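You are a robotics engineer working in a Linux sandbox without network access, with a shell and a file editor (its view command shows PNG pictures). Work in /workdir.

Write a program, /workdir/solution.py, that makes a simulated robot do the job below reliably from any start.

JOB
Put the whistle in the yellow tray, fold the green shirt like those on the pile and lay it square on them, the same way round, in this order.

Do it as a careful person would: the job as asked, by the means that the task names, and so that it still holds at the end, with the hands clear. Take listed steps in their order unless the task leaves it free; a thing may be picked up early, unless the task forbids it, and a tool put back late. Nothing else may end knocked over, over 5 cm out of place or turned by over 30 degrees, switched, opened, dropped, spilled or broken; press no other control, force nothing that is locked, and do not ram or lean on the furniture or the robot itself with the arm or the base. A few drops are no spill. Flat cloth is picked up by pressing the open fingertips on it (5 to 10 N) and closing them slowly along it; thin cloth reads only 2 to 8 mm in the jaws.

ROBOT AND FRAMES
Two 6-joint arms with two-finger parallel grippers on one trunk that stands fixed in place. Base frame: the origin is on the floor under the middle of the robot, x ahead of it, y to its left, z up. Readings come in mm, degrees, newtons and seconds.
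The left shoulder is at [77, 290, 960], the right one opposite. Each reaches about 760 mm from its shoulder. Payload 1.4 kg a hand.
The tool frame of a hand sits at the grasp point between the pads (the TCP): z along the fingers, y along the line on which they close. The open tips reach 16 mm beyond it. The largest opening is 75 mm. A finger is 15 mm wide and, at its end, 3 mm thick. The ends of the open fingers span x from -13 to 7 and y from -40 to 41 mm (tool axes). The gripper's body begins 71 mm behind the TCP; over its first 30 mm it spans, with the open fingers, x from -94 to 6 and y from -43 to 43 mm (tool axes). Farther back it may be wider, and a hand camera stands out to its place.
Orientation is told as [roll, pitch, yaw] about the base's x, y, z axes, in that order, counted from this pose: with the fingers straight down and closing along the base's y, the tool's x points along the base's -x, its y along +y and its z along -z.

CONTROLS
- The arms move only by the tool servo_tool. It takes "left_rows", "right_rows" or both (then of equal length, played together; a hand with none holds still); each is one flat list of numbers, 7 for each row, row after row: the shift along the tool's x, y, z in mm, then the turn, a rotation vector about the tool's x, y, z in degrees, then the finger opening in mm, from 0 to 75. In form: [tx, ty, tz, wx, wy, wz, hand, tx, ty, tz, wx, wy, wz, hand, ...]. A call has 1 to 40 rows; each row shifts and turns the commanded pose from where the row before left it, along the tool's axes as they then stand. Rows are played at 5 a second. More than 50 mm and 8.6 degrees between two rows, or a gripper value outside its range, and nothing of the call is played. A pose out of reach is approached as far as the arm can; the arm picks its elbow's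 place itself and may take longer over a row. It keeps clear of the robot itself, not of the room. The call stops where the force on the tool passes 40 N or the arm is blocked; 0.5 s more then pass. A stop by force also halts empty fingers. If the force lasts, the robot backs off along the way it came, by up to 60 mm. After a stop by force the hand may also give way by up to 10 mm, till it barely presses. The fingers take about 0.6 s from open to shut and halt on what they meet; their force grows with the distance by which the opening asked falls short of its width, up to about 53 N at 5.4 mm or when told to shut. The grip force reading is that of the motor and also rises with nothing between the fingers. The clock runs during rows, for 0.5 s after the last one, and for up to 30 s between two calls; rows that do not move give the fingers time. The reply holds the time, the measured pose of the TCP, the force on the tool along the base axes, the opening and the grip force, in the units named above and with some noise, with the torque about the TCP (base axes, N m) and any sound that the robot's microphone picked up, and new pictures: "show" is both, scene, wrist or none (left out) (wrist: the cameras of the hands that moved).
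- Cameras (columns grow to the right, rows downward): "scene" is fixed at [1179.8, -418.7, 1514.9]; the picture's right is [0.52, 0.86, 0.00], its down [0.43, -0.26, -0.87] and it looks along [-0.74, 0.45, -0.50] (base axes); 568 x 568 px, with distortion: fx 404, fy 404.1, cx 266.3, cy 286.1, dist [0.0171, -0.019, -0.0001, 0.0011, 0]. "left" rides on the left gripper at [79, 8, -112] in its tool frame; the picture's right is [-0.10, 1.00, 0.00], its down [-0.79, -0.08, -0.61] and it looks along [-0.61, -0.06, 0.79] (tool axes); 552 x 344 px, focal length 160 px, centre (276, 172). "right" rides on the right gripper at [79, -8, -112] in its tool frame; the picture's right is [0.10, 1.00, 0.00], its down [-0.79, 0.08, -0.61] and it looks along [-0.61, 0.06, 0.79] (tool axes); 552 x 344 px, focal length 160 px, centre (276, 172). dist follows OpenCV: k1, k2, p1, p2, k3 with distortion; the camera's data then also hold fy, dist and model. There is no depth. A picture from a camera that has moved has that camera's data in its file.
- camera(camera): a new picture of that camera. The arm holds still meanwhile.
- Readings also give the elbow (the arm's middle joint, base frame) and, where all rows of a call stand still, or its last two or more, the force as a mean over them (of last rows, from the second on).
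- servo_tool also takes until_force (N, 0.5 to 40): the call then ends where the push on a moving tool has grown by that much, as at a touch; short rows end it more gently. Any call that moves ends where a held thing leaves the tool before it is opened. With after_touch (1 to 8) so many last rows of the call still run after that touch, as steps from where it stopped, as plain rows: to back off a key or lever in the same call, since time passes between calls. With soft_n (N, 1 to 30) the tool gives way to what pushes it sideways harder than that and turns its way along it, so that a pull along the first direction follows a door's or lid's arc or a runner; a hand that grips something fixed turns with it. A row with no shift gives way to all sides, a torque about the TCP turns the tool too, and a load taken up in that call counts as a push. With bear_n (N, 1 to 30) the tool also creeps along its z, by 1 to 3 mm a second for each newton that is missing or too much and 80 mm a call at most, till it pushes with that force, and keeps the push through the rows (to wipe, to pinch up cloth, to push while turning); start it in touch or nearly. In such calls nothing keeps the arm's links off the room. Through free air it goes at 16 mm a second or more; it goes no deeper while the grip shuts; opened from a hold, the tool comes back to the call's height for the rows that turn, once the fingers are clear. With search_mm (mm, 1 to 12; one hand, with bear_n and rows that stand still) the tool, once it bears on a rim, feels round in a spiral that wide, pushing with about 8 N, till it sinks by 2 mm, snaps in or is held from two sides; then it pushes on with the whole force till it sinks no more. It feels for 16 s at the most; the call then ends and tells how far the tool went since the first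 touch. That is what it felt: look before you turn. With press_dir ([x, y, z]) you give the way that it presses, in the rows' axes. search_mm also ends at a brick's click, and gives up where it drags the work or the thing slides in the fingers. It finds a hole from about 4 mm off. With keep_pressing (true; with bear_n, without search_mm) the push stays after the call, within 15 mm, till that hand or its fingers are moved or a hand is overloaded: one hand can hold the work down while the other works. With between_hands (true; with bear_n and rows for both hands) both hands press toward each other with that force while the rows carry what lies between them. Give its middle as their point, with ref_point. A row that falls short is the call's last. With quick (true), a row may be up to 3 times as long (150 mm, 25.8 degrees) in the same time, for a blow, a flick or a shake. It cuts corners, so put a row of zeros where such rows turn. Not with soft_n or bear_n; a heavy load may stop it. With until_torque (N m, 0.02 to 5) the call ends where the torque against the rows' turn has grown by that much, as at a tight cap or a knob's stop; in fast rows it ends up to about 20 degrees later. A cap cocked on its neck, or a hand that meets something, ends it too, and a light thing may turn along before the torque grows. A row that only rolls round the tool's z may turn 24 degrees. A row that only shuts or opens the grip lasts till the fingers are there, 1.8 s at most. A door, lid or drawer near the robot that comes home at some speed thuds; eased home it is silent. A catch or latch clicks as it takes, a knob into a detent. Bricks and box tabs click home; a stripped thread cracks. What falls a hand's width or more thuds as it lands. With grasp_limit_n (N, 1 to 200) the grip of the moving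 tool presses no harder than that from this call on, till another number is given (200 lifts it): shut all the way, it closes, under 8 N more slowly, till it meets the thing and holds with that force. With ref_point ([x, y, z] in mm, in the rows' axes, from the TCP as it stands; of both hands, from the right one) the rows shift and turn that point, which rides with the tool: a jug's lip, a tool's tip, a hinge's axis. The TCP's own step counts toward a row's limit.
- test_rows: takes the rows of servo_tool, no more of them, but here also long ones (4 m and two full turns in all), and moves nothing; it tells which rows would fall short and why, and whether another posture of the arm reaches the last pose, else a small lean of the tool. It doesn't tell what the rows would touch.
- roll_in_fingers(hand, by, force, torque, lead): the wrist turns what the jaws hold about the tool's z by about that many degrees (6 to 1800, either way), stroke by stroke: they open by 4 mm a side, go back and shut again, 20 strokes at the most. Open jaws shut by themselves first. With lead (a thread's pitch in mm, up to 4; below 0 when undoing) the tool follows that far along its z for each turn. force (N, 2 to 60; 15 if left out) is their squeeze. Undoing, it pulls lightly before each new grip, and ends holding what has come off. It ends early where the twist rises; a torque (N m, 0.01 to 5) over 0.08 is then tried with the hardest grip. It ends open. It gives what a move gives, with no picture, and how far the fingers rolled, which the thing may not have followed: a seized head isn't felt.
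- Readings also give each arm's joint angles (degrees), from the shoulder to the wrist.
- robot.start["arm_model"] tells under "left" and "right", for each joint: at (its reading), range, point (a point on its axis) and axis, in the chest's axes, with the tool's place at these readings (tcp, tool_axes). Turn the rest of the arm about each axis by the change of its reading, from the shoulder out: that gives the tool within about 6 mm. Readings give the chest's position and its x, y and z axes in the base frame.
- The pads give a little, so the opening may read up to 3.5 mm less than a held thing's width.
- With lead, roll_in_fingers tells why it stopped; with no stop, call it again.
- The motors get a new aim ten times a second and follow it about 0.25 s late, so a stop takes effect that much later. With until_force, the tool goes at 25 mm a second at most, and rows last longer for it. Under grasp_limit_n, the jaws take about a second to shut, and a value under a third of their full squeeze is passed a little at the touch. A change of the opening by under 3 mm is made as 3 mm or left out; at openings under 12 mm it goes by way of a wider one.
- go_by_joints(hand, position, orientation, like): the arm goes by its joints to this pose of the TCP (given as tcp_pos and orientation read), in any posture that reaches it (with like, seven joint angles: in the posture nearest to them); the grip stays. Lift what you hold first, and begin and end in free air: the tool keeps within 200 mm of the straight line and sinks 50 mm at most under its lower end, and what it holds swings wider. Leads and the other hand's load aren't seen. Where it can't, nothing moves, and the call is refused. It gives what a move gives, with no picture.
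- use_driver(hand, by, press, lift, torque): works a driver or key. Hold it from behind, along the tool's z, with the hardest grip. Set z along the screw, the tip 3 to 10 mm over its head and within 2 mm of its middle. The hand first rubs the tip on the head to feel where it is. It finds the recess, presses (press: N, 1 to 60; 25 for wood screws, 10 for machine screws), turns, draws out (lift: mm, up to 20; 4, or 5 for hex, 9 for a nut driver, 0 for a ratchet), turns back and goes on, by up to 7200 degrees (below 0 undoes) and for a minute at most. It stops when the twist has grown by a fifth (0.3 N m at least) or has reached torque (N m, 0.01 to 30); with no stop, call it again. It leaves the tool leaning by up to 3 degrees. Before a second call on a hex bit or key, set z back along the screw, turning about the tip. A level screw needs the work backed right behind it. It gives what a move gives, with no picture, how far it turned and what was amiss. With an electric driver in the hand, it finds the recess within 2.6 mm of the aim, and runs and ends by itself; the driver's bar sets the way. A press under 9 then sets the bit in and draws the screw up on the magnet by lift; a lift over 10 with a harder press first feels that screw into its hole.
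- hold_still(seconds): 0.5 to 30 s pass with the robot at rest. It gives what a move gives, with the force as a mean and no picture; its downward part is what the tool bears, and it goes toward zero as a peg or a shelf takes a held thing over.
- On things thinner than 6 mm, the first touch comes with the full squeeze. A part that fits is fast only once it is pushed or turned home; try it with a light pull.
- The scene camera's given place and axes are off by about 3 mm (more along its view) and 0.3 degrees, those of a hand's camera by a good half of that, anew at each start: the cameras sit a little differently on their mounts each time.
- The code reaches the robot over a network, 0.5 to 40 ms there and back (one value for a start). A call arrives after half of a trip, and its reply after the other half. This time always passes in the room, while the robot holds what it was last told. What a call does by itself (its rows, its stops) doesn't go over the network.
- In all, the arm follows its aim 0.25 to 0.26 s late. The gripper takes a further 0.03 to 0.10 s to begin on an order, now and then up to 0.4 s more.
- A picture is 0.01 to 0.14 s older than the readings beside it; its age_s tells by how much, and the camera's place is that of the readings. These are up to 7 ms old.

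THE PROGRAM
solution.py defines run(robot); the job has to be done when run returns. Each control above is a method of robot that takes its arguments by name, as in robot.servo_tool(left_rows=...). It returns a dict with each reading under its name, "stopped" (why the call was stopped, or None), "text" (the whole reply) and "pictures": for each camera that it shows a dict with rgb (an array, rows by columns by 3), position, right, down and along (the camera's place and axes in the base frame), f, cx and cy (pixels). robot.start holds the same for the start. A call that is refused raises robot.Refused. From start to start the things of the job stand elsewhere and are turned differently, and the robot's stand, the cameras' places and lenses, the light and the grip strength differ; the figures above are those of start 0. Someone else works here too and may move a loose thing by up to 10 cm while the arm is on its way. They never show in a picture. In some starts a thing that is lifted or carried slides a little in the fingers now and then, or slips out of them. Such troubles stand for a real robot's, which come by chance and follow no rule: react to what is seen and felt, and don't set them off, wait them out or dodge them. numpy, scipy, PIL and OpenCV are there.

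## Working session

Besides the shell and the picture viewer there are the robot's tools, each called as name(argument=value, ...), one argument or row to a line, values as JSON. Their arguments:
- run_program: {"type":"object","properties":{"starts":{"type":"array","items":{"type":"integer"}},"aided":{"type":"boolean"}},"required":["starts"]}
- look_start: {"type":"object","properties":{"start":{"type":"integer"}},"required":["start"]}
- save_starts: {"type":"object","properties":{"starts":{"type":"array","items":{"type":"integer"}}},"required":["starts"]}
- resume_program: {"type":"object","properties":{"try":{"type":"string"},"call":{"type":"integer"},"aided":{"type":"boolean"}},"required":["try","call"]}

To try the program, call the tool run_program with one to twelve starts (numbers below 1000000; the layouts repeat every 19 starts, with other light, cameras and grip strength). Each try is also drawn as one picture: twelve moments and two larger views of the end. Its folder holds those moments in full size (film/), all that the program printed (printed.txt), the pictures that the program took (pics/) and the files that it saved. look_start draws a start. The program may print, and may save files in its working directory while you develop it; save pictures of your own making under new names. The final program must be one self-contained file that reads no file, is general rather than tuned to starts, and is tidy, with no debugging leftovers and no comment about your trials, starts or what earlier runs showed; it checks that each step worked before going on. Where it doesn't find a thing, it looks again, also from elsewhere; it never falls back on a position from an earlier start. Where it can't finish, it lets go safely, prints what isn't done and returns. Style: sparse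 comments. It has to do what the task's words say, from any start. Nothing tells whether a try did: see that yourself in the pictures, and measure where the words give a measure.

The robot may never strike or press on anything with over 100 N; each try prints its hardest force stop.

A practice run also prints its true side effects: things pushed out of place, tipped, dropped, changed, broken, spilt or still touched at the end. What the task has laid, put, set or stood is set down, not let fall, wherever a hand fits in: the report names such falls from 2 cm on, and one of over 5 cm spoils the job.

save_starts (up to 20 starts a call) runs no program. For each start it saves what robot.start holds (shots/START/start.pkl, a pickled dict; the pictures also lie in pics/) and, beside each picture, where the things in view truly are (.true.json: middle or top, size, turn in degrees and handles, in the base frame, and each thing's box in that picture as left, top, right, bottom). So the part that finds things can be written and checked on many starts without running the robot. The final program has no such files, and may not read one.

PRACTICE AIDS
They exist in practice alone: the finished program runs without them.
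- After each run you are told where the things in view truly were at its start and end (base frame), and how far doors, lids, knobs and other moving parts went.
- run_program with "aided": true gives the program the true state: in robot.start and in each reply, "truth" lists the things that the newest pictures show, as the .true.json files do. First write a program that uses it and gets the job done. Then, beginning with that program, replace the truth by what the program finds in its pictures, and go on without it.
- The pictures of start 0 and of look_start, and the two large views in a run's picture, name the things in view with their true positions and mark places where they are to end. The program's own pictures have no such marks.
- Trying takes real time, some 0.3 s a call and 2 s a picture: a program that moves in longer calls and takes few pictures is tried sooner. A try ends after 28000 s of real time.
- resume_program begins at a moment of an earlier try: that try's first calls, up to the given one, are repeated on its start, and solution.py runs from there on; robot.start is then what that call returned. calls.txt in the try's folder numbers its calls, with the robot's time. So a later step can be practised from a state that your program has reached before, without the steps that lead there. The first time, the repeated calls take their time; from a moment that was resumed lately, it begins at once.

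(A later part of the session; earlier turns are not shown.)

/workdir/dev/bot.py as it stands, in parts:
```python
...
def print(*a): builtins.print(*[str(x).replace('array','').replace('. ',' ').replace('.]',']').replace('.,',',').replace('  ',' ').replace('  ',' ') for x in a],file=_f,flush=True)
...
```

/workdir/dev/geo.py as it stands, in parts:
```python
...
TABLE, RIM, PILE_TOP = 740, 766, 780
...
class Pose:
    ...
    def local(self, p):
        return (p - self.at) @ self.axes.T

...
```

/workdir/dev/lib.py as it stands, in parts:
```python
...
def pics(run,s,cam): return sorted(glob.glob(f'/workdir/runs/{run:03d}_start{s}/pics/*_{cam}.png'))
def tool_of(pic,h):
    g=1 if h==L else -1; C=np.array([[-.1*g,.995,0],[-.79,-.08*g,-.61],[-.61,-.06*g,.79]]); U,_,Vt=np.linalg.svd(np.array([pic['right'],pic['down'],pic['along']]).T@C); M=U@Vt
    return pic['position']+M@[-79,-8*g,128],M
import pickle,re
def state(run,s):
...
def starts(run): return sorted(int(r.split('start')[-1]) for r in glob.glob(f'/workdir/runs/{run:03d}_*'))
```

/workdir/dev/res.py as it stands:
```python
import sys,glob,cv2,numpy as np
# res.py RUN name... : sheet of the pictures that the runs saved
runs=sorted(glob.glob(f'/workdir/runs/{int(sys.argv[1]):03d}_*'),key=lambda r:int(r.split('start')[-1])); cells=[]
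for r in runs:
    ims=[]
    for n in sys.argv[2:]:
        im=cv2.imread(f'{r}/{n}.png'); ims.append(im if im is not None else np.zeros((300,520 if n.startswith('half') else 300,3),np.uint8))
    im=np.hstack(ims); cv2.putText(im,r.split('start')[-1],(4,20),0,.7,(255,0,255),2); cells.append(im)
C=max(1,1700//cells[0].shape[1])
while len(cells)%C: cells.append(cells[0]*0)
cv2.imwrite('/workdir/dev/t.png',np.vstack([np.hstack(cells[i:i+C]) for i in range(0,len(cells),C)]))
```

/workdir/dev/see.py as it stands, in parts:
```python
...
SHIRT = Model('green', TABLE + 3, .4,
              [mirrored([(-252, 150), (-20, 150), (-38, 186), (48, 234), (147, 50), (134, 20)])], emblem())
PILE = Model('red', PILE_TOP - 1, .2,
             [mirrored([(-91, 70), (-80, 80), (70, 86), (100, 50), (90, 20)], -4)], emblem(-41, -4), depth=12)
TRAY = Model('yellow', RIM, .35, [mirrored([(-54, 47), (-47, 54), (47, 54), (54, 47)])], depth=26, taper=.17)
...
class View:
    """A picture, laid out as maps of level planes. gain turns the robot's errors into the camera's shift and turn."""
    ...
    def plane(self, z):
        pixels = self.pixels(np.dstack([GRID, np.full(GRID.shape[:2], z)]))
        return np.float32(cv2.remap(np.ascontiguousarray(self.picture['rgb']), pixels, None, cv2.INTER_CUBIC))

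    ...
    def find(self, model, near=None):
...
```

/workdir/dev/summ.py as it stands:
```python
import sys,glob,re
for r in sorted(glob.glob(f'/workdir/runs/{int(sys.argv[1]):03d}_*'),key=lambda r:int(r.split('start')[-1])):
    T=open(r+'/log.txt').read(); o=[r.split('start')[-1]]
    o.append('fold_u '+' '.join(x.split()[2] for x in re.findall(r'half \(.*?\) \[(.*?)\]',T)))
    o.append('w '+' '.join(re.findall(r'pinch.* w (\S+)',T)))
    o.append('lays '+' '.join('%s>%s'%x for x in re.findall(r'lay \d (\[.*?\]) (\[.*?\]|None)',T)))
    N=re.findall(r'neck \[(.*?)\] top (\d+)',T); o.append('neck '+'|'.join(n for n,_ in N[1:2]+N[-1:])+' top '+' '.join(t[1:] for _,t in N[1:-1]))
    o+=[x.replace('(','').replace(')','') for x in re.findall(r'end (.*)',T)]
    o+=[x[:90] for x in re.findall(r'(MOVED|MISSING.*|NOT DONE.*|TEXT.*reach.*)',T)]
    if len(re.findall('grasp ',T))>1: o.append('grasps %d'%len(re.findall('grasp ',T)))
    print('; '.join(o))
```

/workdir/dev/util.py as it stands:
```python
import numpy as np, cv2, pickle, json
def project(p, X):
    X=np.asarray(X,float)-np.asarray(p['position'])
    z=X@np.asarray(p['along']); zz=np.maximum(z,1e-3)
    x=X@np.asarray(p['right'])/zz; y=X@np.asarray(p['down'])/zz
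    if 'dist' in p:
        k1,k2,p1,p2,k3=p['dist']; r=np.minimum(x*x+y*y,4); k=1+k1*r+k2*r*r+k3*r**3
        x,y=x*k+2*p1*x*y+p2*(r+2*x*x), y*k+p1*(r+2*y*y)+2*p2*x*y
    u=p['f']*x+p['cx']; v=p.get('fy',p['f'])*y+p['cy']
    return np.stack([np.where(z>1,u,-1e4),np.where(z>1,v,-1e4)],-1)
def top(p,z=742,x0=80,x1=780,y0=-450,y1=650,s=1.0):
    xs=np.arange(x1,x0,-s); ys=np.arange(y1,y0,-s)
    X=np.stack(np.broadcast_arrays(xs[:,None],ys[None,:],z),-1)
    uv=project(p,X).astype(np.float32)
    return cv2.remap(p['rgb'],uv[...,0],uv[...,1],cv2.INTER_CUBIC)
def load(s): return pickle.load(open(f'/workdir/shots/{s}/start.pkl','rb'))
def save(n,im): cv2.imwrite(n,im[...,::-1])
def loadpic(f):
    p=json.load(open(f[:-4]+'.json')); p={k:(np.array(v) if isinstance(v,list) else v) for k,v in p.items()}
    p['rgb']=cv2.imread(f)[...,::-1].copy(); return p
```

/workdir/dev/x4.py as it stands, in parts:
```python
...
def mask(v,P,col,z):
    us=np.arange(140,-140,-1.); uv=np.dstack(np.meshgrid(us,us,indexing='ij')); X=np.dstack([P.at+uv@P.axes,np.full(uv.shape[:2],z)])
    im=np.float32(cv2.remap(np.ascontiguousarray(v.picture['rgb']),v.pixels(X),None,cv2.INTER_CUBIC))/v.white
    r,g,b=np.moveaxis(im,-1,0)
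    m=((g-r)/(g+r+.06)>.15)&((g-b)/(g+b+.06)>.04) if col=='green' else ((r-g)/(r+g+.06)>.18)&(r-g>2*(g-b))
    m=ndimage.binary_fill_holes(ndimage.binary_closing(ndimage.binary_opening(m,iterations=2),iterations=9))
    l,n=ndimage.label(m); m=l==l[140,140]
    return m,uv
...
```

run_program(
  starts=[100,101,102,103,104,105,106,107,108,109,110,111],
)

```text
start 100: the program ran to its end; ended at 211 s after 98 calls; force stops 0; side effects: none; picture: runs/018_start100/film.png
truly, at the start (base frame, mm): whistle middle [586.0, -102.0, 749.0], turned -101.0 degrees; tray top [552.0, -244.0, 744.0], turned -86.0 degrees; green soccer shirt middle [401.0, 193.0, 742.0], its own corners (two of the hem, then the upper outer ends) [[198.0, 347.0, 742.0], [193.0, 46.0, 742.0], [498.0, -39.0, 743.0], [506.0, 421.0, 743.0]], the middle of its top edge [581.0, 190.0, 742.0], 100% lying open; folded red soccer shirt middle [299.0, -187.0, 770.0], turned -96.0 degrees; folded blue soccer shirt middle [304.0, -194.0, 750.0], turned -98.0 degrees; yellow tray middle [552.0, -244.0, 753.0], turned -86.0 degrees
truly, at the end (base frame, mm): whistle middle [549.0, -241.0, 753.0], turned -145.0 degrees; tray top [552.0, -244.0, 744.0], turned -86.0 degrees; green soccer shirt middle [296.0, -188.0, 796.0], its own corners (two of the hem, then the upper outer ends) [[398.0, -160.0, 782.0], [381.0, -216.0, 782.0], [346.0, -186.0, 783.0], [273.0, -201.0, 800.0]], the middle of its top edge [389.0, -195.0, 798.0], 27% lying open; folded red soccer shirt middle [300.0, -187.0, 770.0], turned -95.0 degrees; bar drawing middle [310.0, 730.0, 876.0], its own corners [[188.0, 857.0, 876.0], [217.0, 580.0, 877.0], [432.0, 603.0, 876.0], [403.0, 880.0, 876.0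]], 100% lying open; folded blue soccer shirt middle [304.0, -194.0, 750.0], turned -98.0 degrees; bar unit top drawer middle [332.0, 730.0, 793.0], slid to 0.0 (shut 0.0, open 420.0); yellow tray middle [552.0, -244.0, 753.0], turned -86.0 degrees; work gloves middle [576.0, 728.0, 889.0], turned -82.0 degrees
truly, parts that move: bar unit top drawer slides from 0 (shut) to 420 (open) mm: 0 at the start, 0 to 0 on the way, 0 at the end; bar unit second drawer slides from 0 (shut) to 420 (open) mm: 0 at the start, 0 to 0 on the way, 0 at the end

start 101: the program ran to its end; ended at 232 s after 94 calls; force stops 0; side effects: none; picture: runs/018_start101/film.png
truly, at the start (base frame, mm): whistle middle [392.0, -68.0, 749.0], turned -157.0 degrees; tray top [584.0, -145.0, 744.0], turned -117.0 degrees; green soccer shirt middle [396.0, 194.0, 742.0], its own corners (two of the hem, then the upper outer ends) [[182.0, 332.0, 742.0], [200.0, 32.0, 742.0], [510.0, -29.0, 743.0], [483.0, 430.0, 743.0]], the middle of its top edge [576.0, 205.0, 742.0], 100% lying open; folded red soccer shirt middle [284.0, -210.0, 770.0], turned -86.0 degrees; folded blue soccer shirt middle [292.0, -216.0, 750.0], turned -89.0 degrees
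truly, at the end (base frame, mm): whistle middle [587.0, -141.0, 753.0], turned -165.0 degrees; tray top [584.0, -145.0, 744.0], turned -117.0 degrees; green soccer shirt middle [280.0, -217.0, 792.0], its own corners (two of the hem, then the upper outer ends) [[369.0, -181.0, 782.0], [370.0, -221.0, 782.0], [324.0, -198.0, 782.0], [272.0, -253.0, 791.0]], the middle of its top edge [369.0, -197.0, 790.0], 28% lying open; folded red soccer shirt middle [285.0, -210.0, 770.0], turned -86.0 degrees; folded blue soccer shirt middle [292.0, -216.0, 750.0], turned -89.0 degrees; bar drawing middle [310.0, 730.0, 876.0], its own corners [[188.0, 857.0, 876.0], [217.0, 580.0, 877.0], [432.0, 603.0, 876.0], [403.0, 880.0, 876.0]], 100% lying open; bar unit top drawer middle [332.0, 730.0, 793.0], slid to 0.0 (shut 0.0, open 420.0); work gloves middle [576.0, 728.0, 889.0], turned -82.0 degrees
truly, parts that move: bar unit top drawer slides from 0 (shut) to 420 (open) mm: 0 at the start, 0 to 0 on the way, 0 at the end; bar unit second drawer slides from 0 (shut) to 420 (open) mm: 0 at the start, 0 to 0 on the way, 0 at the end

start 102: the program ran to its end; ended at 272 s after 108 calls; force stops 0; side effects: none; picture: runs/018_start102/film.png
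truly, at the start (base frame, mm): whistle middle [488.0, -174.0, 749.0], turned -104.0 degrees; tray top [604.0, -303.0, 744.0], turned -79.0 degrees; green soccer shirt middle [434.0, 131.0, 742.0], its own corners (two of the hem, then the upper outer ends) [[221.0, 271.0, 742.0], [237.0, -30.0, 742.0], [547.0, -93.0, 743.0], [523.0, 366.0, 743.0]], the middle of its top edge [614.0, 141.0, 742.0], 100% lying open; folded red soccer shirt middle [311.0, -252.0, 770.0], turned -86.0 degrees; folded blue soccer shirt middle [318.0, -257.0, 750.0], turned -88.0 degrees; yellow tray middle [604.0, -303.0, 753.0], turned -79.0 degrees
truly, at the end (base frame, mm): whistle middle [597.0, -302.0, 753.0], turned -155.0 degrees; tray top [604.0, -303.0, 744.0], turned -79.0 degrees; green soccer shirt middle [303.0, -255.0, 794.0], its own corners (two of the hem, then the upper outer ends) [[395.0, -208.0, 782.0], [382.0, -266.0, 782.0], [356.0, -259.0, 783.0], [313.0, -283.0, 804.0]], the middle of its top edge [393.0, -238.0, 795.0], 29% lying open; folded red soccer shirt middle [311.0, -252.0, 770.0], turned -86.0 degrees; bar drawing middle [310.0, 680.0, 876.0], its own corners [[188.0, 807.0, 876.0], [217.0, 530.0, 877.0], [432.0, 553.0, 876.0], [403.0, 830.0, 876.0]], 100% lying open; folded blue soccer shirt middle [318.0, -257.0, 750.0], turned -88.0 degrees; bar unit top drawer middle [332.0, 680.0, 793.0], slid to 0.0 (shut 0.0, open 420.0); work gloves middle [576.0, 678.0, 889.0], turned -82.0 degrees; bar unit second drawer middle [329.0, 680.0, 653.0], slid to 0.0 (shut 0.0, open 420.0); yellow tray middle [604.0, -303.0, 753.0], turned -79.0 degrees
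truly, parts that move: bar unit top drawer slides from 0 (shut) to 420 (open) mm: 0 at the start, 0 to 0 on the way, 0 at the end; bar unit second drawer slides from 0 (shut) to 420 (open) mm: 0 at the start, 0 to 0 on the way, 0 at the end; orbital sander switch slides from 0 (shut) to 13 (open) mm: 0 at the start, 0 to 0 on the way, 0 at the end

start 103: the program ran to its end; ended at 249 s after 113 calls; force stops 0; side effects: none; picture: runs/018_start103/film.png
truly, at the start (base frame, mm): whistle middle [560.0, -67.0, 749.0], turned -17.0 degrees; tray top [558.0, -276.0, 744.0], turned -90.0 degrees; green soccer shirt middle [420.0, 185.0, 742.0], its own corners (two of the hem, then the upper outer ends) [[176.0, 255.0, 742.0], [281.0, -28.0, 742.0], [595.0, 4.0, 743.0], [435.0, 436.0, 743.0]], the middle of its top edge [589.0, 247.0, 742.0], 100% lying open; folded red soccer shirt middle [272.0, -139.0, 770.0], turned -96.0 degrees; folded blue soccer shirt middle [277.0, -146.0, 750.0], turned -98.0 degrees; yellow tray middle [558.0, -276.0, 753.0], turned -90.0 degrees
truly, at the end (base frame, mm): tray top [558.0, -276.0, 744.0], turned -90.0 degrees; green soccer shirt middle [266.0, -146.0, 793.0], its own corners (two of the hem, then the upper outer ends) [[359.0, -129.0, 782.0], [342.0, -174.0, 782.0], [303.0, -139.0, 782.0], [265.0, -170.0, 791.0]], the middle of its top edge [360.0, -151.0, 786.0], 29% lying open; bar drawing middle [310.0, 730.0, 876.0], its own corners [[188.0, 857.0, 876.0], [217.0, 580.0, 877.0], [432.0, 603.0, 876.0], [403.0, 880.0, 876.0]], 100% lying open; bar unit top drawer middle [332.0, 730.0, 793.0], slid to 0.0 (shut 0.0, open 420.0); folded red soccer shirt middle [273.0, -139.0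, 770.0], turned -96.0 degrees; folded blue soccer shirt middle [277.0, -146.0, 750.0], turned -98.0 degrees; yellow tray middle [558.0, -276.0, 753.0], turned -90.0 degrees; work gloves middle [576.0, 728.0, 889.0], turned -82.0 degrees
truly, parts that move: bar unit top drawer slides from 0 (shut) to 420 (open) mm: 0 at the start, 0 to 0 on the way, 0 at the end; bar unit second drawer slides from 0 (shut) to 420 (open) mm: 0 at the start, 0 to 0 on the way, 0 at the end; orbital sander switch slides from 0 (shut) to 13 (open) mm: 0 at the start, 0 to 0 on the way, 0 at the end

start 104: the program ran to its end; ended at 209 s after 90 calls; force stops 0; side effects: none; picture: runs/018_start104/film.png
truly, at the start (base frame, mm): whistle middle [534.0, 32.0, 749.0], turned 8.0 degrees; tray top [529.0, -114.0, 744.0], turned -104.0 degrees; green soccer shirt middle [384.0, 276.0, 742.0], its own corners (two of the hem, then the upper outer ends) [[167.0, 409.0, 742.0], [192.0, 109.0, 742.0], [504.0, 56.0, 743.0], [465.0, 514.0, 743.0]], the middle of its top edge [563.0, 292.0, 742.0], 100% lying open; folded red soccer shirt middle [291.0, -79.0, 770.0], turned -73.0 degrees; folded blue soccer shirt middle [299.0, -79.0, 750.0], turned -75.0 degrees; yellow tray middle [529.0, -114.0, 753.0], turned -104.0 degrees
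truly, at the end (base frame, mm): whistle middle [530.0, -117.0, 753.0], turned 8.0 degrees; tray top [529.0, -114.0, 744.0], turned -104.0 degrees; green soccer shirt middle [281.0, -83.0, 793.0], its own corners (two of the hem, then the upper outer ends) [[369.0, -36.0, 782.0], [353.0, -66.0, 782.0], [289.0, -53.0, 782.0], [312.0, -103.0, 793.0]], the middle of its top edge [370.0, -52.0, 793.0], 28% lying open; folded red soccer shirt middle [291.0, -79.0, 770.0], turned -73.0 degrees; bar drawing middle [310.0, 830.0, 876.0], its own corners [[188.0, 957.0, 876.0], [217.0, 680.0, 877.0], [432.0, 703.0, 876.0], [403.0, 980.0, 876.0]], 100% lying open; folded blue soccer shirt middle [299.0, -79.0, 750.0], turned -75.0 degrees; bar unit top drawer middle [332.0, 830.0, 793.0], slid to 0.0 (shut 0.0, open 420.0); yellow tray middle [529.0, -114.0, 753.0], turned -104.0 degrees
truly, parts that move: bar unit top drawer slides from 0 (shut) to 420 (open) mm: 0 at the start, 0 to 0 on the way, 0 at the end

start 105: the program ran to its end; ended at 214 s after 90 calls; force stops 0; side effects: none; picture: runs/018_start105/film.png
truly, at the start (base frame, mm): whistle middle [628.0, 13.0, 749.0], turned -18.0 degrees; tray top [516.0, -105.0, 744.0], turned -86.0 degrees; green soccer shirt middle [439.0, 294.0, 742.0], its own corners (two of the hem, then the upper outer ends) [[208.0, 401.0, 742.0], [267.0, 106.0, 742.0], [583.0, 88.0, 743.0], [493.0, 539.0, 743.0]], the middle of its top edge [615.0, 329.0, 742.0], 100% lying open; folded red soccer shirt middle [284.0, -88.0, 770.0], turned -77.0 degrees; folded blue soccer shirt middle [291.0, -90.0, 750.0], turned -80.0 degrees; yellow tray middle [516.0, -105.0, 753.0], turned -86.0 degrees
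truly, at the end (base frame, mm): whistle middle [515.0, -103.0, 753.0], turned 2.0 degrees; tray top [516.0, -105.0, 744.0], turned -86.0 degrees; green soccer shirt middle [284.0, -87.0, 793.0], its own corners (two of the hem, then the upper outer ends) [[363.0, -26.0, 782.0], [371.0, -87.0, 782.0], [340.0, -105.0, 782.0], [324.0, -81.0, 784.0]], the middle of its top edge [371.0, -59.0, 790.0], 29% lying open; folded red soccer shirt middle [284.0, -88.0, 770.0], turned -77.0 degrees; folded blue soccer shirt middle [291.0, -90.0, 750.0], turned -80.0 degrees; bar drawing middle [310.0, 830.0, 876.0], its own corners [[188.0, 957.0, 876.0], [217.0, 680.0, 877.0], [432.0, 703.0, 876.0], [403.0, 980.0, 876.0]], 100% lying open; bar unit top drawer middle [332.0, 830.0, 793.0], slid to 0.0 (shut 0.0, open 420.0); yellow tray middle [516.0, -105.0, 753.0], turned -86.0 degrees
truly, parts that move: bar unit top drawer slides from 0 (shut) to 420 (open) mm: 0 at the start, 0 to 0 on the way, 0 at the end

start 106: the program ran to its end; ended at 209 s after 88 calls; force stops 0; side effects: none; picture: runs/018_start106/film.png
truly, at the start (base frame, mm): whistle middle [589.0, 6.0, 749.0], turned -17.0 degrees; tray top [538.0, -165.0, 744.0], turned -78.0 degrees; green soccer shirt middle [399.0, 286.0, 742.0], its own corners (two of the hem, then the upper outer ends) [[186.0, 426.0, 742.0], [202.0, 125.0, 742.0], [512.0, 62.0, 743.0], [488.0, 521.0, 743.0]], the middle of its top edge [579.0, 296.0, 742.0], 100% lying open; folded red soccer shirt middle [297.0, -85.0, 770.0], turned -94.0 degrees; folded blue soccer shirt middle [302.0, -92.0, 750.0], turned -96.0 degrees; yellow tray middle [538.0, -165.0, 753.0], turned -78.0 degrees
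truly, at the end (base frame, mm): whistle middle [540.0, -165.0, 753.0], turned 13.0 degrees; tray top [538.0, -165.0, 744.0], turned -78.0 degrees; green soccer shirt middle [288.0, -82.0, 795.0], its own corners (two of the hem, then the upper outer ends) [[388.0, -55.0, 782.0], [368.0, -99.0, 782.0], [325.0, -80.0, 782.0], [282.0, -104.0, 793.0]], the middle of its top edge [381.0, -87.0, 793.0], 27% lying open; folded red soccer shirt middle [297.0, -85.0, 770.0], turned -94.0 degrees; folded blue soccer shirt middle [302.0, -92.0, 750.0], turned -96.0 degrees; bar drawing middle [310.0, 830.0, 876.0], its own corners [[188.0, 957.0, 876.0], [217.0, 680.0, 877.0], [432.0, 703.0, 876.0], [403.0, 980.0, 876.0]], 100% lying open; yellow tray middle [538.0, -165.0, 753.0], turned -78.0 degrees; bar unit top drawer middle [332.0, 830.0, 793.0], slid to 0.0 (shut 0.0, open 420.0)
truly, parts that move: bar unit top drawer slides from 0 (shut) to 420 (open) mm: 0 at the start, 0 to 0 on the way, 0 at the end

start 107: the program ran to its end; ended at 202 s after 88 calls; force stops 0; side effects: none; picture: runs/018_start107/film.png
truly, at the start (base frame, mm): whistle middle [492.0, -128.0, 749.0], turned -102.0 degrees; tray top [663.0, -154.0, 744.0], turned -75.0 degrees; green soccer shirt middle [445.0, 230.0, 742.0], its own corners (two of the hem, then the upper outer ends) [[231.0, 368.0, 742.0], [249.0, 68.0, 742.0], [559.0, 7.0, 743.0], [532.0, 466.0, 743.0]], the middle of its top edge [625.0, 241.0, 742.0], 100% lying open; folded red soccer shirt middle [319.0, -176.0, 770.0], turned -93.0 degrees; folded blue soccer shirt middle [324.0, -182.0, 750.0], turned -96.0 degrees; yellow tray middle [663.0, -154.0, 753.0], turned -75.0 degrees
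truly, at the end (base frame, mm): whistle middle [668.0, -146.0, 753.0], turned -166.0 degrees; tray top [663.0, -154.0, 744.0], turned -75.0 degrees; green soccer shirt middle [315.0, -179.0, 795.0], its own corners (two of the hem, then the upper outer ends) [[421.0, -134.0, 782.0], [391.0, -170.0, 782.0], [340.0, -175.0, 782.0], [311.0, -197.0, 803.0]], the middle of its top edge [404.0, -191.0, 797.0], 27% lying open; folded red soccer shirt middle [319.0, -175.0, 770.0], turned -93.0 degrees; folded blue soccer shirt middle [324.0, -182.0, 750.0], turned -96.0 degrees; bar drawing middle [360.0, 780.0, 876.0], its own corners [[238.0, 907.0, 876.0], [267.0, 630.0, 877.0], [482.0, 653.0, 876.0], [453.0, 930.0, 876.0]], 100% lying open; bar unit top drawer middle [382.0, 780.0, 793.0], slid to 0.0 (shut 0.0, open 420.0)
truly, parts that move: bar unit top drawer slides from 0 (shut) to 420 (open) mm: 0 at the start, 0 to 0 on the way, 0 at the end; bar unit second drawer slides from 0 (shut) to 420 (open) mm: 0 at the start, 0 to 0 on the way, 0 at the end

start 108: the program ran to its end; ended at 230 s after 98 calls; force stops 0; side effects: none; picture: runs/018_start108/film.png
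truly, at the start (base frame, mm): whistle middle [524.0, -142.0, 749.0], turned 125.0 degrees; tray top [640.0, -194.0, 744.0], turned -90.0 degrees; green soccer shirt middle [472.0, 251.0, 742.0], its own corners (two of the hem, then the upper outer ends) [[247.0, 369.0, 742.0], [291.0, 72.0, 742.0], [606.0, 38.0, 743.0], [538.0, 493.0, 743.0]], the middle of its top edge [650.0, 277.0, 742.0], 100% lying open; folded red soccer shirt middle [335.0, -110.0, 770.0], turned -92.0 degrees; folded blue soccer shirt middle [340.0, -117.0, 750.0], turned -94.0 degrees; yellow tray middle [640.0, -194.0, 753.0], turned -90.0 degrees
truly, at the end (base frame, mm): whistle middle [647.0, -191.0, 753.0], turned 156.0 degrees; tray top [640.0, -194.0, 744.0], turned -90.0 degrees; green soccer shirt middle [320.0, -110.0, 793.0], its own corners (two of the hem, then the upper outer ends) [[414.0, -93.0, 782.0], [384.0, -111.0, 782.0], [363.0, -81.0, 782.0], [319.0, -132.0, 796.0]], the middle of its top edge [418.0, -117.0, 788.0], 29% lying open; bar drawing middle [360.0, 780.0, 876.0], its own corners [[238.0, 907.0, 876.0], [267.0, 630.0, 877.0], [482.0, 653.0, 876.0], [453.0, 930.0, 876.0]], 100% lying open; folded red soccer shirt middle [335.0, -110.0, 770.0], turned -92.0 degrees; folded blue soccer shirt middle [340.0, -117.0, 750.0], turned -94.0 degrees; bar unit top drawer middle [382.0, 780.0, 793.0], slid to 0.0 (shut 0.0, open 420.0)
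truly, parts that move: bar unit top drawer slides from 0 (shut) to 420 (open) mm: 0 at the start, 0 to 0 on the way, 0 at the end; bar unit second drawer slides from 0 (shut) to 420 (open) mm: 0 at the start, 0 to 0 on the way, 0 at the end

start 109: the program ran to its end; ended at 257 s after 104 calls; force stops 0; side effects: none; picture: runs/018_start109/film.png
truly, at the start (base frame, mm): whistle middle [552.0, -174.0, 749.0], turned -25.0 degrees; tray top [540.0, -295.0, 744.0], turned -78.0 degrees; green soccer shirt middle [434.0, 140.0, 742.0], its own corners (two of the hem, then the upper outer ends) [[220.0, 278.0, 742.0], [238.0, -22.0, 742.0], [548.0, -83.0, 743.0], [521.0, 376.0, 743.0]], the middle of its top edge [614.0, 151.0, 742.0], 100% lying open; folded red soccer shirt middle [315.0, -189.0, 770.0], turned -89.0 degrees; folded blue soccer shirt middle [322.0, -196.0, 750.0], turned -92.0 degrees; yellow tray middle [540.0, -295.0, 753.0], turned -78.0 degrees
truly, at the end (base frame, mm): whistle middle [543.0, -297.0, 753.0], turned -22.0 degrees; tray top [540.0, -295.0, 744.0], turned -78.0 degrees; green soccer shirt middle [310.0, -199.0, 793.0], its own corners (two of the hem, then the upper outer ends) [[384.0, -170.0, 782.0], [390.0, -223.0, 782.0], [358.0, -195.0, 782.0], [318.0, -224.0, 797.0]], the middle of its top edge [404.0, -191.0, 788.0], 30% lying open; bar drawing middle [360.0, 680.0, 876.0], its own corners [[238.0, 807.0, 876.0], [267.0, 530.0, 877.0], [482.0, 553.0, 876.0], [453.0, 830.0, 876.0]], 100% lying open; bar unit top drawer middle [382.0, 680.0, 793.0], slid to 0.0 (shut 0.0, open 420.0); folded red soccer shirt middle [315.0, -189.0, 770.0], turned -89.0 degrees; folded blue soccer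 shirt middle [322.0, -196.0, 750.0], turned -92.0 degrees; yellow tray middle [540.0, -295.0, 753.0], turned -78.0 degrees; bar unit second drawer middle [379.0, 680.0, 653.0], slid to 0.0 (shut 0.0, open 420.0); work gloves middle [626.0, 678.0, 889.0], turned -82.0 degrees
truly, parts that move: bar unit top drawer slides from 0 (shut) to 420 (open) mm: 0 at the start, 0 to 0 on the way, 0 at the end; bar unit second drawer slides from 0 (shut) to 420 (open) mm: 0 at the start, 0 to 0 on the way, 0 at the end

start 110: the program ran to its end; ended at 223 s after 94 calls; force stops 0; side effects: none; picture: runs/018_start110/film.png
truly, at the start (base frame, mm): whistle middle [508.0, -174.0, 749.0], turned 76.0 degrees; tray top [629.0, -235.0, 744.0], turned -67.0 degrees; green soccer shirt middle [403.0, 101.0, 742.0], its own corners (two of the hem, then the upper outer ends) [[196.0, 249.0, 742.0], [200.0, -52.0, 743.0], [507.0, -128.0, 743.0], [500.0, 333.0, 743.0]], the middle of its top edge [583.0, 104.0, 742.0], 100% lying open; folded red soccer shirt middle [273.0, -266.0, 770.0], turned -96.0 degrees; folded blue soccer shirt middle [278.0, -273.0, 750.0], turned -98.0 degrees; yellow tray middle [629.0, -235.0, 753.0], turned -67.0 degrees
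truly, at the end (base frame, mm): whistle middle [638.0, -237.0, 753.0], turned 124.0 degrees; tray top [629.0, -235.0, 744.0], turned -67.0 degrees; green soccer shirt middle [271.0, -265.0, 795.0], its own corners (two of the hem, then the upper outer ends) [[373.0, -235.0, 782.0], [351.0, -276.0, 782.0], [321.0, -258.0, 782.0], [266.0, -295.0, 798.0]], the middle of its top edge [359.0, -271.0, 793.0], 28% lying open; folded red soccer shirt middle [274.0, -265.0, 770.0], turned -96.0 degrees; folded blue soccer shirt middle [278.0, -273.0, 750.0], turned -98.0 degrees; bar drawing middle [310.0, 680.0, 876.0], its own corners [[188.0, 807.0, 876.0], [217.0, 530.0, 877.0], [432.0, 553.0, 876.0], [403.0, 830.0, 876.0]], 100% lying open; bar unit top drawer middle [332.0, 680.0, 793.0], slid to 0.0 (shut 0.0, open 420.0); work gloves middle [576.0, 678.0, 889.0], turned -82.0 degrees; yellow tray middle [629.0, -235.0, 753.0], turned -67.0 degrees
truly, parts that move: bar unit top drawer slides from 0 (shut) to 420 (open) mm: 0 at the start, 0 to 0 on the way, 0 at the end; bar unit second drawer slides from 0 (shut) to 420 (open) mm: 0 at the start, 0 to 0 on the way, 0 at the end; orbital sander switch slides from 0 (shut) to 13 (open) mm: 0 at the start, 0 to 0 on the way, 0 at the end

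start 111: the program ran to its end; ended at 228 s after 94 calls; force stops 0; side effects: none; picture: runs/018_start111/film.png
truly, at the start (base frame, mm): whistle middle [478.0, -6.0, 749.0], turned -48.0 degrees; tray top [597.0, -139.0, 744.0], turned -114.0 degrees; green soccer shirt middle [380.0, 260.0, 742.0], its own corners (two of the hem, then the upper outer ends) [[167.0, 400.0, 742.0], [183.0, 99.0, 743.0], [493.0, 36.0, 743.0], [469.0, 496.0, 743.0]], the middle of its top edge [560.0, 270.0, 742.0], 100% lying open; folded red soccer shirt middle [283.0, -130.0, 770.0], turned -86.0 degrees; folded blue soccer shirt middle [290.0, -135.0, 750.0], turned -89.0 degrees; yellow tray middle [597.0, -139.0, 753.0], turned -114.0 degrees
truly, at the end (base frame, mm): whistle middle [597.0, -143.0, 753.0], turned -25.0 degrees; tray top [597.0, -139.0, 744.0], turned -114.0 degrees; green soccer shirt middle [272.0, -138.0, 794.0], its own corners (two of the hem, then the upper outer ends) [[359.0, -114.0, 782.0], [355.0, -153.0, 782.0], [325.0, -123.0, 783.0], [260.0, -171.0, 796.0]], the middle of its top edge [364.0, -123.0, 795.0], 27% lying open; folded red soccer shirt middle [283.0, -130.0, 770.0], turned -86.0 degrees; folded blue soccer shirt middle [290.0, -135.0, 750.0], turned -88.0 degrees; bar drawing middle [310.0, 830.0, 876.0], its own corners [[188.0, 957.0, 876.0], [217.0, 680.0, 877.0], [432.0, 703.0, 876.0], [403.0, 980.0, 876.0]], 100% lying open; bar unit top drawer middle [332.0, 830.0, 793.0], slid to 0.0 (shut 0.0, open 420.0)
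truly, parts that move: bar unit top drawer slides from 0 (shut) to 420 (open) mm: 0 at the start, 0 to 0 on the way, 0 at the end
```

```bash
cd /workdir/dev && python summ.py 18 | cut -c1-330; python x4.py 18; python res.py 18 end 2>/dev/null; cat ../runs/018*/printed.txt; head -30 ../runs/018_start103/log.txt | cut -c1-200
```

```text
100; fold_u -56; w 3.8 4.5 7.4 6.4; lays [-16 -8]>[1 6] [-18 -15]>[1 6]; neck  top ; [-95 -90] [110 86] [205 177] [-33, -5], 3.0; MISSING ['green shirt']; MISSING ['green shirt']; TEXT left hand out of reach, approached as far as the arm can: row 4 (row 4: the arm would
101; fold_u -52; w 3.9 4.3 6.6 6.6; lays [-16 -8]>[-1 -10] [-13 4]>[-1 -10] [-11 13]>[-3 -8]; neck  top ; [-92 -103] [108 79] [200 183] [-36, -13], 3.999999999999999; TEXT right hand out of reach, approached as far as the arm can: row 13 (row 13: the arm wo
102; fold_u -54; w 4.2 4.8 7.5 7.1; lays [-16 -8]>[1 -11] [-16 5]>[17 12] [-31 -7]>[-1 20] [-33 -20]>[-8 16] [-30 -27]>[-15 -10] [-22 -22]>[4 -5]; neck  top ; [-98 -100] [100 90] [198 190] [-39, -2], 3.9999999999999982
103; fold_u -54; w 3.8 4.1 7.3 6.5; lays [-16 -8]>None [-16 -8]>None [-16 -8]>None; neck  top ; [-96 -101] [104 88] [200 189] [-34, -6], 0.0; MISSING ['green shirt']; MISSING ['green shirt']; MISSING ['green shirt']; MISSING ['green shirt']; TEXT left hand out of reach, approached as far as the arm can: row 5 (row 5: the arm wou
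104; fold_u -56; w 4.6 3.8 5.4 7.0; lays [-16 -8]>[-25 -30] [17 30]>[6 -3]; neck  top ; [-93 -94] [98 84] [190 178] [-36, 1], -2.0; TEXT right hand out of reach, approached as far as the arm can: row 20 (row 20: the arm wo; TEXT right hand out of reach, approached as far as the arm can: row 2 (row 2: the arm woul
105; fold_u -52; w 3.8 4.3 7.2 6.7; lays [-16 -8]>[16 17] [-37 -30]>[4 4]; neck  top ; [-89 -87] [109 105] [198 192] [-31, -2], 7.000000000000002; TEXT right hand out of reach, approached as far as the arm can: row 20 (row 20: the arm wo; TEXT right hand out of reach, approached as far as the arm can: row 9 (row 9: the arm woul
106; fold_u -53; w 4.1 3.0 4.9 7.3; lays [-16 -8]>[-12 -15] [-0 11]>[-6 -5]; neck  top ; [-99 -98] [98 91] [197 189] [-36, -12], 0.0
107; fold_u -49; w 4.0 4.0 5.0 5.6; lays [-16 -8]>[21 12] [-42 -25]>[5 4]; neck  top ; [-99 -90] [100 82] [200 172] [-43, -15], -2.9999999999999996
108; fold_u -60; w 4.3 4.0 6.3 5.3; lays [-16 -8]>[6 -12] [-21 5]>[-0 -12] [-16 12]>[-0 -10] [-12 16]>[2 -8]; neck  top ; [-107 -95] [99 88] [206 183] [-38, -8], -1.0
109; fold_u -58; w 5.0 4.3 7.4 6.8; lays [-16 -8]>[28 15] [-50 -29]>[-24 -7] [-30 -21]>[-14 9] [-21 -25]>[-14 3] [-14 -26]>[-14 -8]; neck  top ; [-95 -110] [106 80] [200 191] [-33, -14], 1.9999999999999991
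110; fold_u -54; w 4.1 3.9 7.1 6.6; lays [-16 -8]>[-0 -10] [-14 3]>[8 -2] [-21 5]>[-0 -4]; neck  top ; [-102 -100] [102 81] [204 182] [-33, -6], 3.0; TEXT right hand out of reach, approached as far as the arm can: row 13 (row 13: the arm wo
111; fold_u -53; w 3.9 4.5 7.0 7.6; lays [-16 -8]>[4 -10] [-18 4]>[12 -4] [-25 3]>[2 -5]; neck  top ; [-98 -102] [97 82] [195 184] [-41, -4], 3.9999999999999982; TEXT right hand out of reach, approached as far as the arm can: row 7 (row 7: the arm woul
100 fill 0.83 hull 0.87 a 2 [206. 177.] [ 8. 10.  6.  5.]
101 fill 0.87 hull 0.91 a 0 [201. 184.] [ 1. 12.  2.  5.]
102 fill 0.85 hull 0.89 a 2 [201. 192.] [7. 8. 8. 3.]
103 fill 0.87 hull 0.92 a -1 [200. 191.] [ 5. 10.  5.  5.]
104 fill 0.89 hull 0.93 a 1 [192. 181.] [4. 8. 1. 7.]
105 fill 0.85 hull 0.90 a 5 [198. 193.] [8. 9. 3. 8.]
106 fill 0.83 hull 0.89 a -1 [198. 189.] [8. 9. 7. 5.]
107 fill 0.89 hull 0.93 a -2 [200. 174.] [8. 4. 3. 3.]
108 fill 0.86 hull 0.91 a -4 [209. 184.] [ 5. 17.  1.  2.]
109 fill 0.86 hull 0.91 a 2 [203. 191.] [ 2. 13.  7.  3.]
110 fill 0.86 hull 0.89 a 0 [204. 182.] [11.  4.  6.  1.]
111 fill 0.86 hull 0.90 a -3 [197. 188.] [ 4. 14.  6.  4.]
t2 MISSING ['green shirt']
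t6 MISSING ['green shirt']
t25 MISSING ['green shirt']
t29 MISSING ['green shirt']
t29 calib [2 -0 -3 7 3 -38 56 21 30 7 7 -2 7 -2 1 63 -33 56 16 13 -2 -2 -3 -1] 224 133 141 137 97 99 207
t29 map (466 202 21d f0.60) (273 -139 -5d f0.30) (563 -273 -0d f0.52)
t40 whistle None
t43 whistle (557 -380 22d f0.22)
t43 grasp 4.6 right [4 -9 22] [3 -9 20] False
t46 seen None
t48 in tray? (563 -273 -0d f0.52) (558 -278 1d f0.84) None
t51 whistle None
t54 whistle None
t54 whistle (551 -67 2d f0.75)
t54 grasp 9.1 right [1 -20 2] [-0 -20 0] False
t57 seen (550 -62 1d f0.88)
t62 grasped [554 -62 744] 21.9
t65 again yellow (560 -280 -9d f0.52) (560 -280 78d f0.48)
t67 placed [555 -273 751] 21.9
t74 in tray? (563 -273 -0d f0.52) (558 -278 1d f0.86) [([-12, 1]), ([26, 1])]
t79 again green None None
t79 again red (280 -120 3d f0.30) (286 -116 4d f0.20)
t92 pinch right [0 7 1] [7 2 -71] w 3.8
t108 pinch left [-1 3 2] [2 0 -69] w 4.1
t118 release 3.8 3.8
t126 half (350 140 30d f0.67) [-48 -52 -54 -56 -57] [133 139 130 137 127]
t143 pinch right [5 2 6] [14 -11 54] w 7.3
t160 pinch left [-13 -6 6] [-12 19 34] w 6.5
t168 again red (280 -120 3d f0.30) (280 -122 -2d f0.31)
t179 edges [-33 -7 14] [91 99 102] [-118 -119 -116 -111 -108 -100]
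```

View /workdir/dev/t.png

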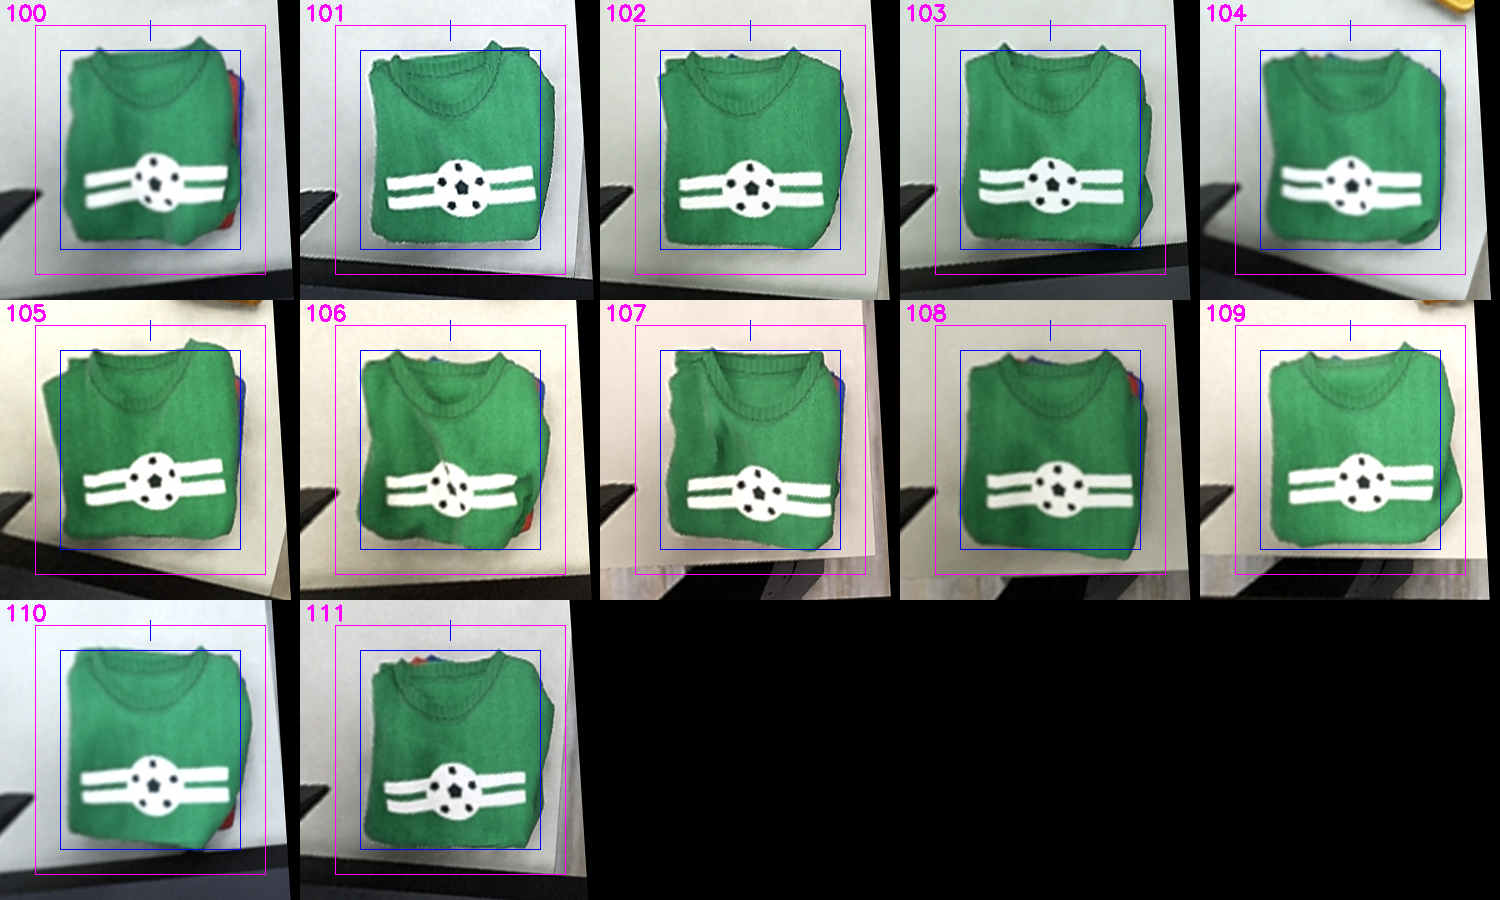

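```bash
cd /workdir/dev; cat > x3.py <<'E'
exec(open('lib.py').read())
ims=[]
for m in (PILE,SHIRT,TRAY): m.least_fit=0
for s,idx in ((100,(1,)),(103,(1,-5))):
  fs=pics(18,s,'scene')
  for i in idx:
    f=fs[i]; p=loadpic(f); v=View(p); print(f,p['position'],p['f'],v.find(PILE),v.find(SHIRT),v.find(TRAY),v.white)
    ims.append(np.vstack([v.picture['rgb'],np.pad(np.uint8(v.plane(TABLE+3)[::-1,::-1].clip(0,255)),((0,0),(4,4),(0,0)))]))
save('t.png',np.hstack(ims))
E
python x3.py; grep -E "edges|lay " ../runs/018_start103/log.txt
```

```text
/workdir/runs/018_start100/pics/002_scene.png [ 117. -993. 1660.] 431.1 (300 -182 -5d f0.39) (254 22 9d f0.12) (554 -246 4d f0.63) [202. 206. 207.]
/workdir/runs/018_start103/pics/002_scene.png [2032. 1406. 1902.] 274.5 (268 -128 3d f0.30) (458 194 20d f0.33) (554 -284 -9d f0.53) [190. 190. 179.]
/workdir/runs/018_start103/pics/115_scene.png [2032. 1406. 1902.] 274.5 (670 118 64d f0.13) (126 -254 -27d f0.09) (554 -284 -9d f0.52) [183. 182. 171.]
t179 edges [-33 -7 14] [91 99 102] [-118 -119 -116 -111 -108 -100]
t179 lay 0 [-16 -8] None 6.2 6.5
t195 edges [-37 -15 12] [89 99 106] [0 -109 -110 -108 -108 -98]
t195 lay 1 [-16 -8] None 6.2 6.2
t211 edges [-37 -9 12] [87 97 102] [-108 -111 -111 -111 -108 -100]
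t211 lay 2 [-16 -8] None 6.2 6.2
```

View /workdir/dev/t.png

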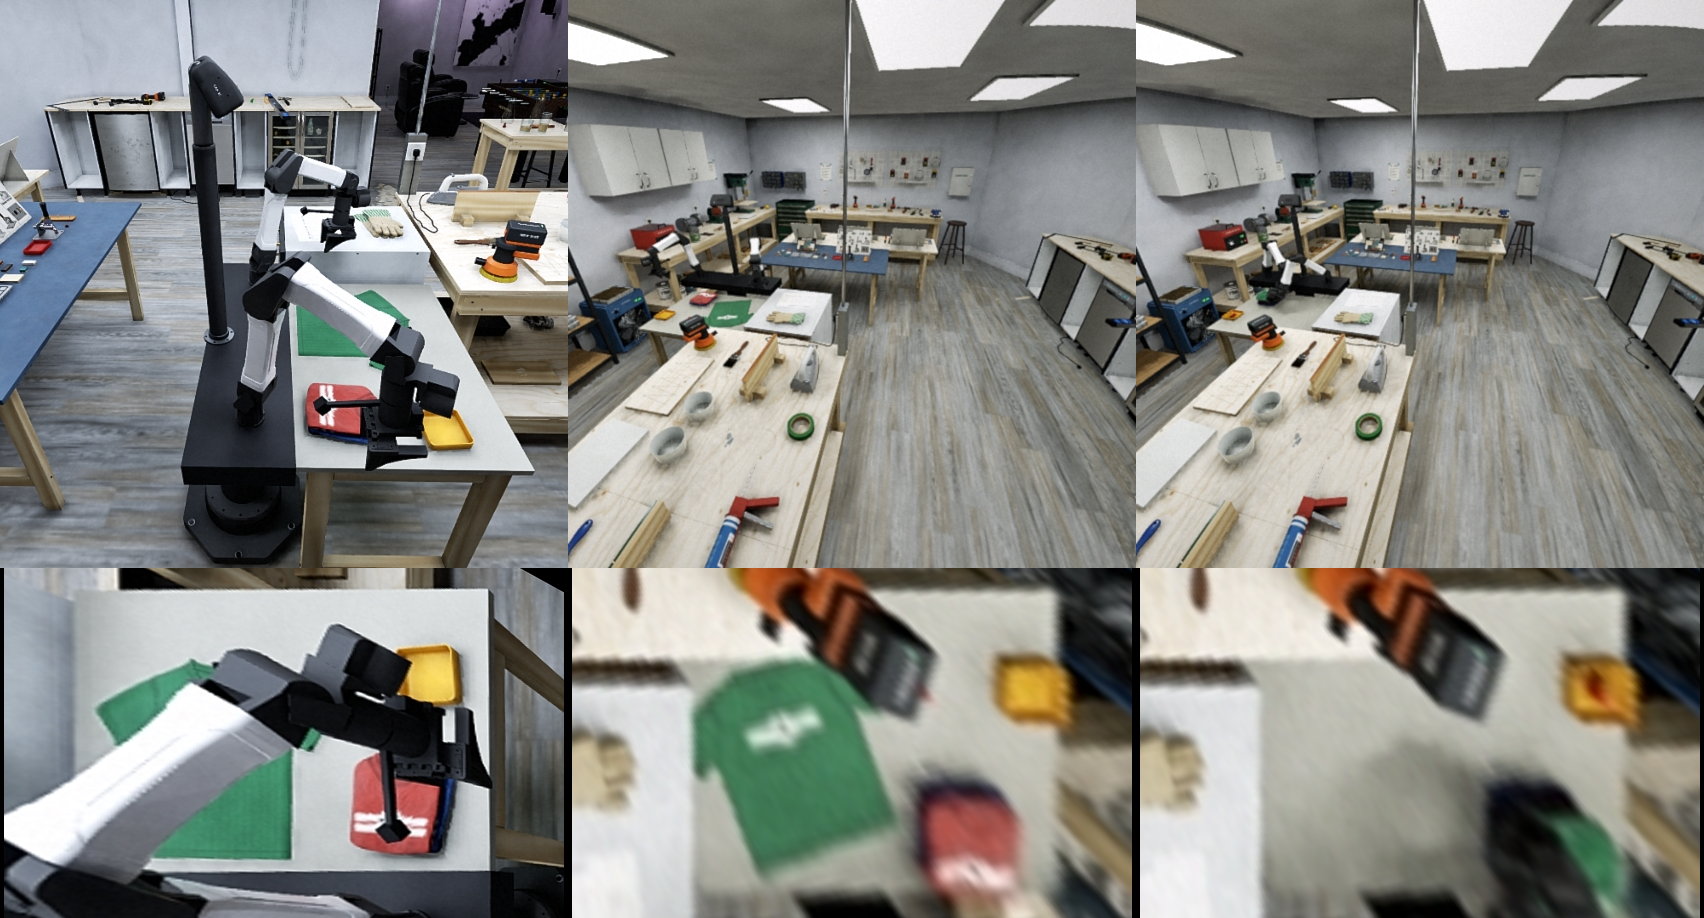

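```bash
cd /workdir/dev; cat > x7.py <<'E'
import sys; __name__='x'
exec(open('x4.py').read())
D=[]
for RUN in (16,17,18):
  for s in starts(RUN):
    e,P,V,T=state(RUN,s); R_=[v for v in V if v[0]=='right']
    m,uv=mask(R_[-1][1](),P[1],'green',798); q=uv[m]
    fin=np.array([np.median([q[abs(q[:,0]-u)<6,1].min() for u in us]) for us in ((-60,-45,-30),(10,25,40))])
    r=np.array([float(x) for x in re.findall(r'edges \[.*?\] \[.*?\] \[(.*?)\]',T)[-1].split()]); sc=np.median(r.reshape(2,3),1)
    eye=V[0][2][2]['position']; sl=P[1].local(eye[:2])/(eye[2]-800)
    D.append([RUN,s,*sl*100,*fin,*(fin-sc)])
D=np.array(D); D=D[D[:,3].argsort()]
for d in D: print(*['%4.0f'%x for x in d])
for k in (6,7):
    A=np.c_[np.ones(len(D)),D[:,3]/100,np.hypot(1,D[:,3]/100)-1]; c=np.linalg.lstsq(A,D[:,k],rcond=None)[0]; print(c,np.std(D[:,k]-A@c),np.std(D[:,k]))
E
python x7.py; for f in ../runs/018*/log.txt; do grep -B1 "out of reach" $f | cut -c1-150 | grep -v '^--'; done
```

```text
t180 lay 1 [-18 -15] [1 6] 4.8 6.4
t186 TEXT left hand out of reach, approached as far as the arm can: row 4 (row 4: the arm would meet the other arm; short by 2.0 mm and 5.0 degrees)
t194 lay 2 [-11 13] [-3 -8] 6.2 4.3
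t211 TEXT right hand out of reach, approached as far as the arm can: row 13 (row 13: the arm would meet the robot's body; short by 5.0 mm and 2.0 degr
t211 lay 2 [-16 -8] None 6.2 6.2
t222 TEXT left hand out of reach, approached as far as the arm can: row 5 (row 5: the arm would meet the other arm; short by 1.0 mm and 5.0 degrees)
t228 TEXT right hand out of reach, approached as far as the arm can: row 11 (row 11: the arm would meet the robot's body; short by 19.0 mm and 4.0 deg
t150 again red (294 -76 14d f0.37) (294 -76 14d f0.39)
t161 TEXT right hand out of reach, approached as far as the arm can: row 20 (row 20: the arm would meet the robot's body; short by 8.0 mm and 3.0 degr
t178 lay 1 [17 30] [6 -3] 6.5 5.4
t187 TEXT right hand out of reach, approached as far as the arm can: row 2 (row 2: the arm would meet the robot's body; short by 8.0 mm and 2.0 degree
t150 again red (270 -82 14d f0.41) (270 -82 14d f0.37)
t161 TEXT right hand out of reach, approached as far as the arm can: row 20 (row 20: the arm would meet the robot's body; short by 7.0 mm and 1.0 degr
t177 lay 1 [-37 -30] [4 4] 6.2 6.7
t193 TEXT right hand out of reach, approached as far as the arm can: row 9 (row 9: the arm would meet the robot's body; short by 3.0 mm and 1.0 degree
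t191 lay 2 [-21 5] [-0 -4] 6.2 6.7
t204 TEXT right hand out of reach, approached as far as the arm can: row 13 (row 13: the arm would meet the robot's body; short by 11.0 mm and 3.0 deg
t190 lay 2 [-25 3] [2 -5] 6.7 6.4
t205 TEXT right hand out of reach, approached as far as the arm can: row 7 (row 7: the arm would meet the robot's body; short by 16.0 mm and 6.0 degreTraceback (most recent call last):
  File "/workdir/dev/x7.py", line 9, in <module>
    r=np.array([float(x) for x in re.findall(r'edges \[.*?\] \[.*?\] \[(.*?)\]',T)[-1].split()]); sc=np.median(r.reshape(2,3),1)
                                  ~~~~~~~~~~~~~~~~~~~~~~~~~~~~~~~~~~~~~~~~~~~~~~~~^^^^
IndexError: list index out of range
```

```bash
cd /workdir/dev; sed -i 's/for RUN in (16,17,18)/for RUN in (17,18)/' x7.py; python x7.py
```

```text
  17   61  138 -101  -93  -92    2   -8
  17   68  161  -99  -88  -82    2    3
  17   57   10  -97  -71  -77    5    0
  18  100  -11  -95  -90  -81   -3    1
  18  104  206  -71  -92  -93  -10   -2
  18  111  125  -65  -92 -102   -6   -9
  17   59   82  -61  -99 -110   -5  -11
  18  102   96  -58  -88 -100   -4   -7
  18  108  227  -54  -90  -95   -4    1
  17   33  220  -47  -98 -101   -9   -6
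  17   53  103  -39 -102  -93   -7    3
  18  107  122  -37  -88  -91   -5   -7
  18  109   89  -30 -110 -103   -8   -7
  17   63  105  -26  -94  -87    0    6
  17   56  103  -21  -99  -91   -1   -1
  18  101  122  -19  -97 -104   -6   -8
  17   64   67  -10  -95  -99  -10   -8
  18  106  149   -3  -88  -98    6   -5
  17   55  177    5  -80  -91    6   -4
  18  110  240   24  -88  -99    0   -7
  17   58  143   26  -97  -83   -2    2
  17   62  166   31  -86  -97    2   -7
  18  105  132   38  -85  -86   -1   -2
  18  103  147  154 -101 -100   10    8
[-3.  4. 11.] 4.346972665420267 5.307227776030219
[-4.  2. 11.] 4.424039211617336 5.06057061999929
```

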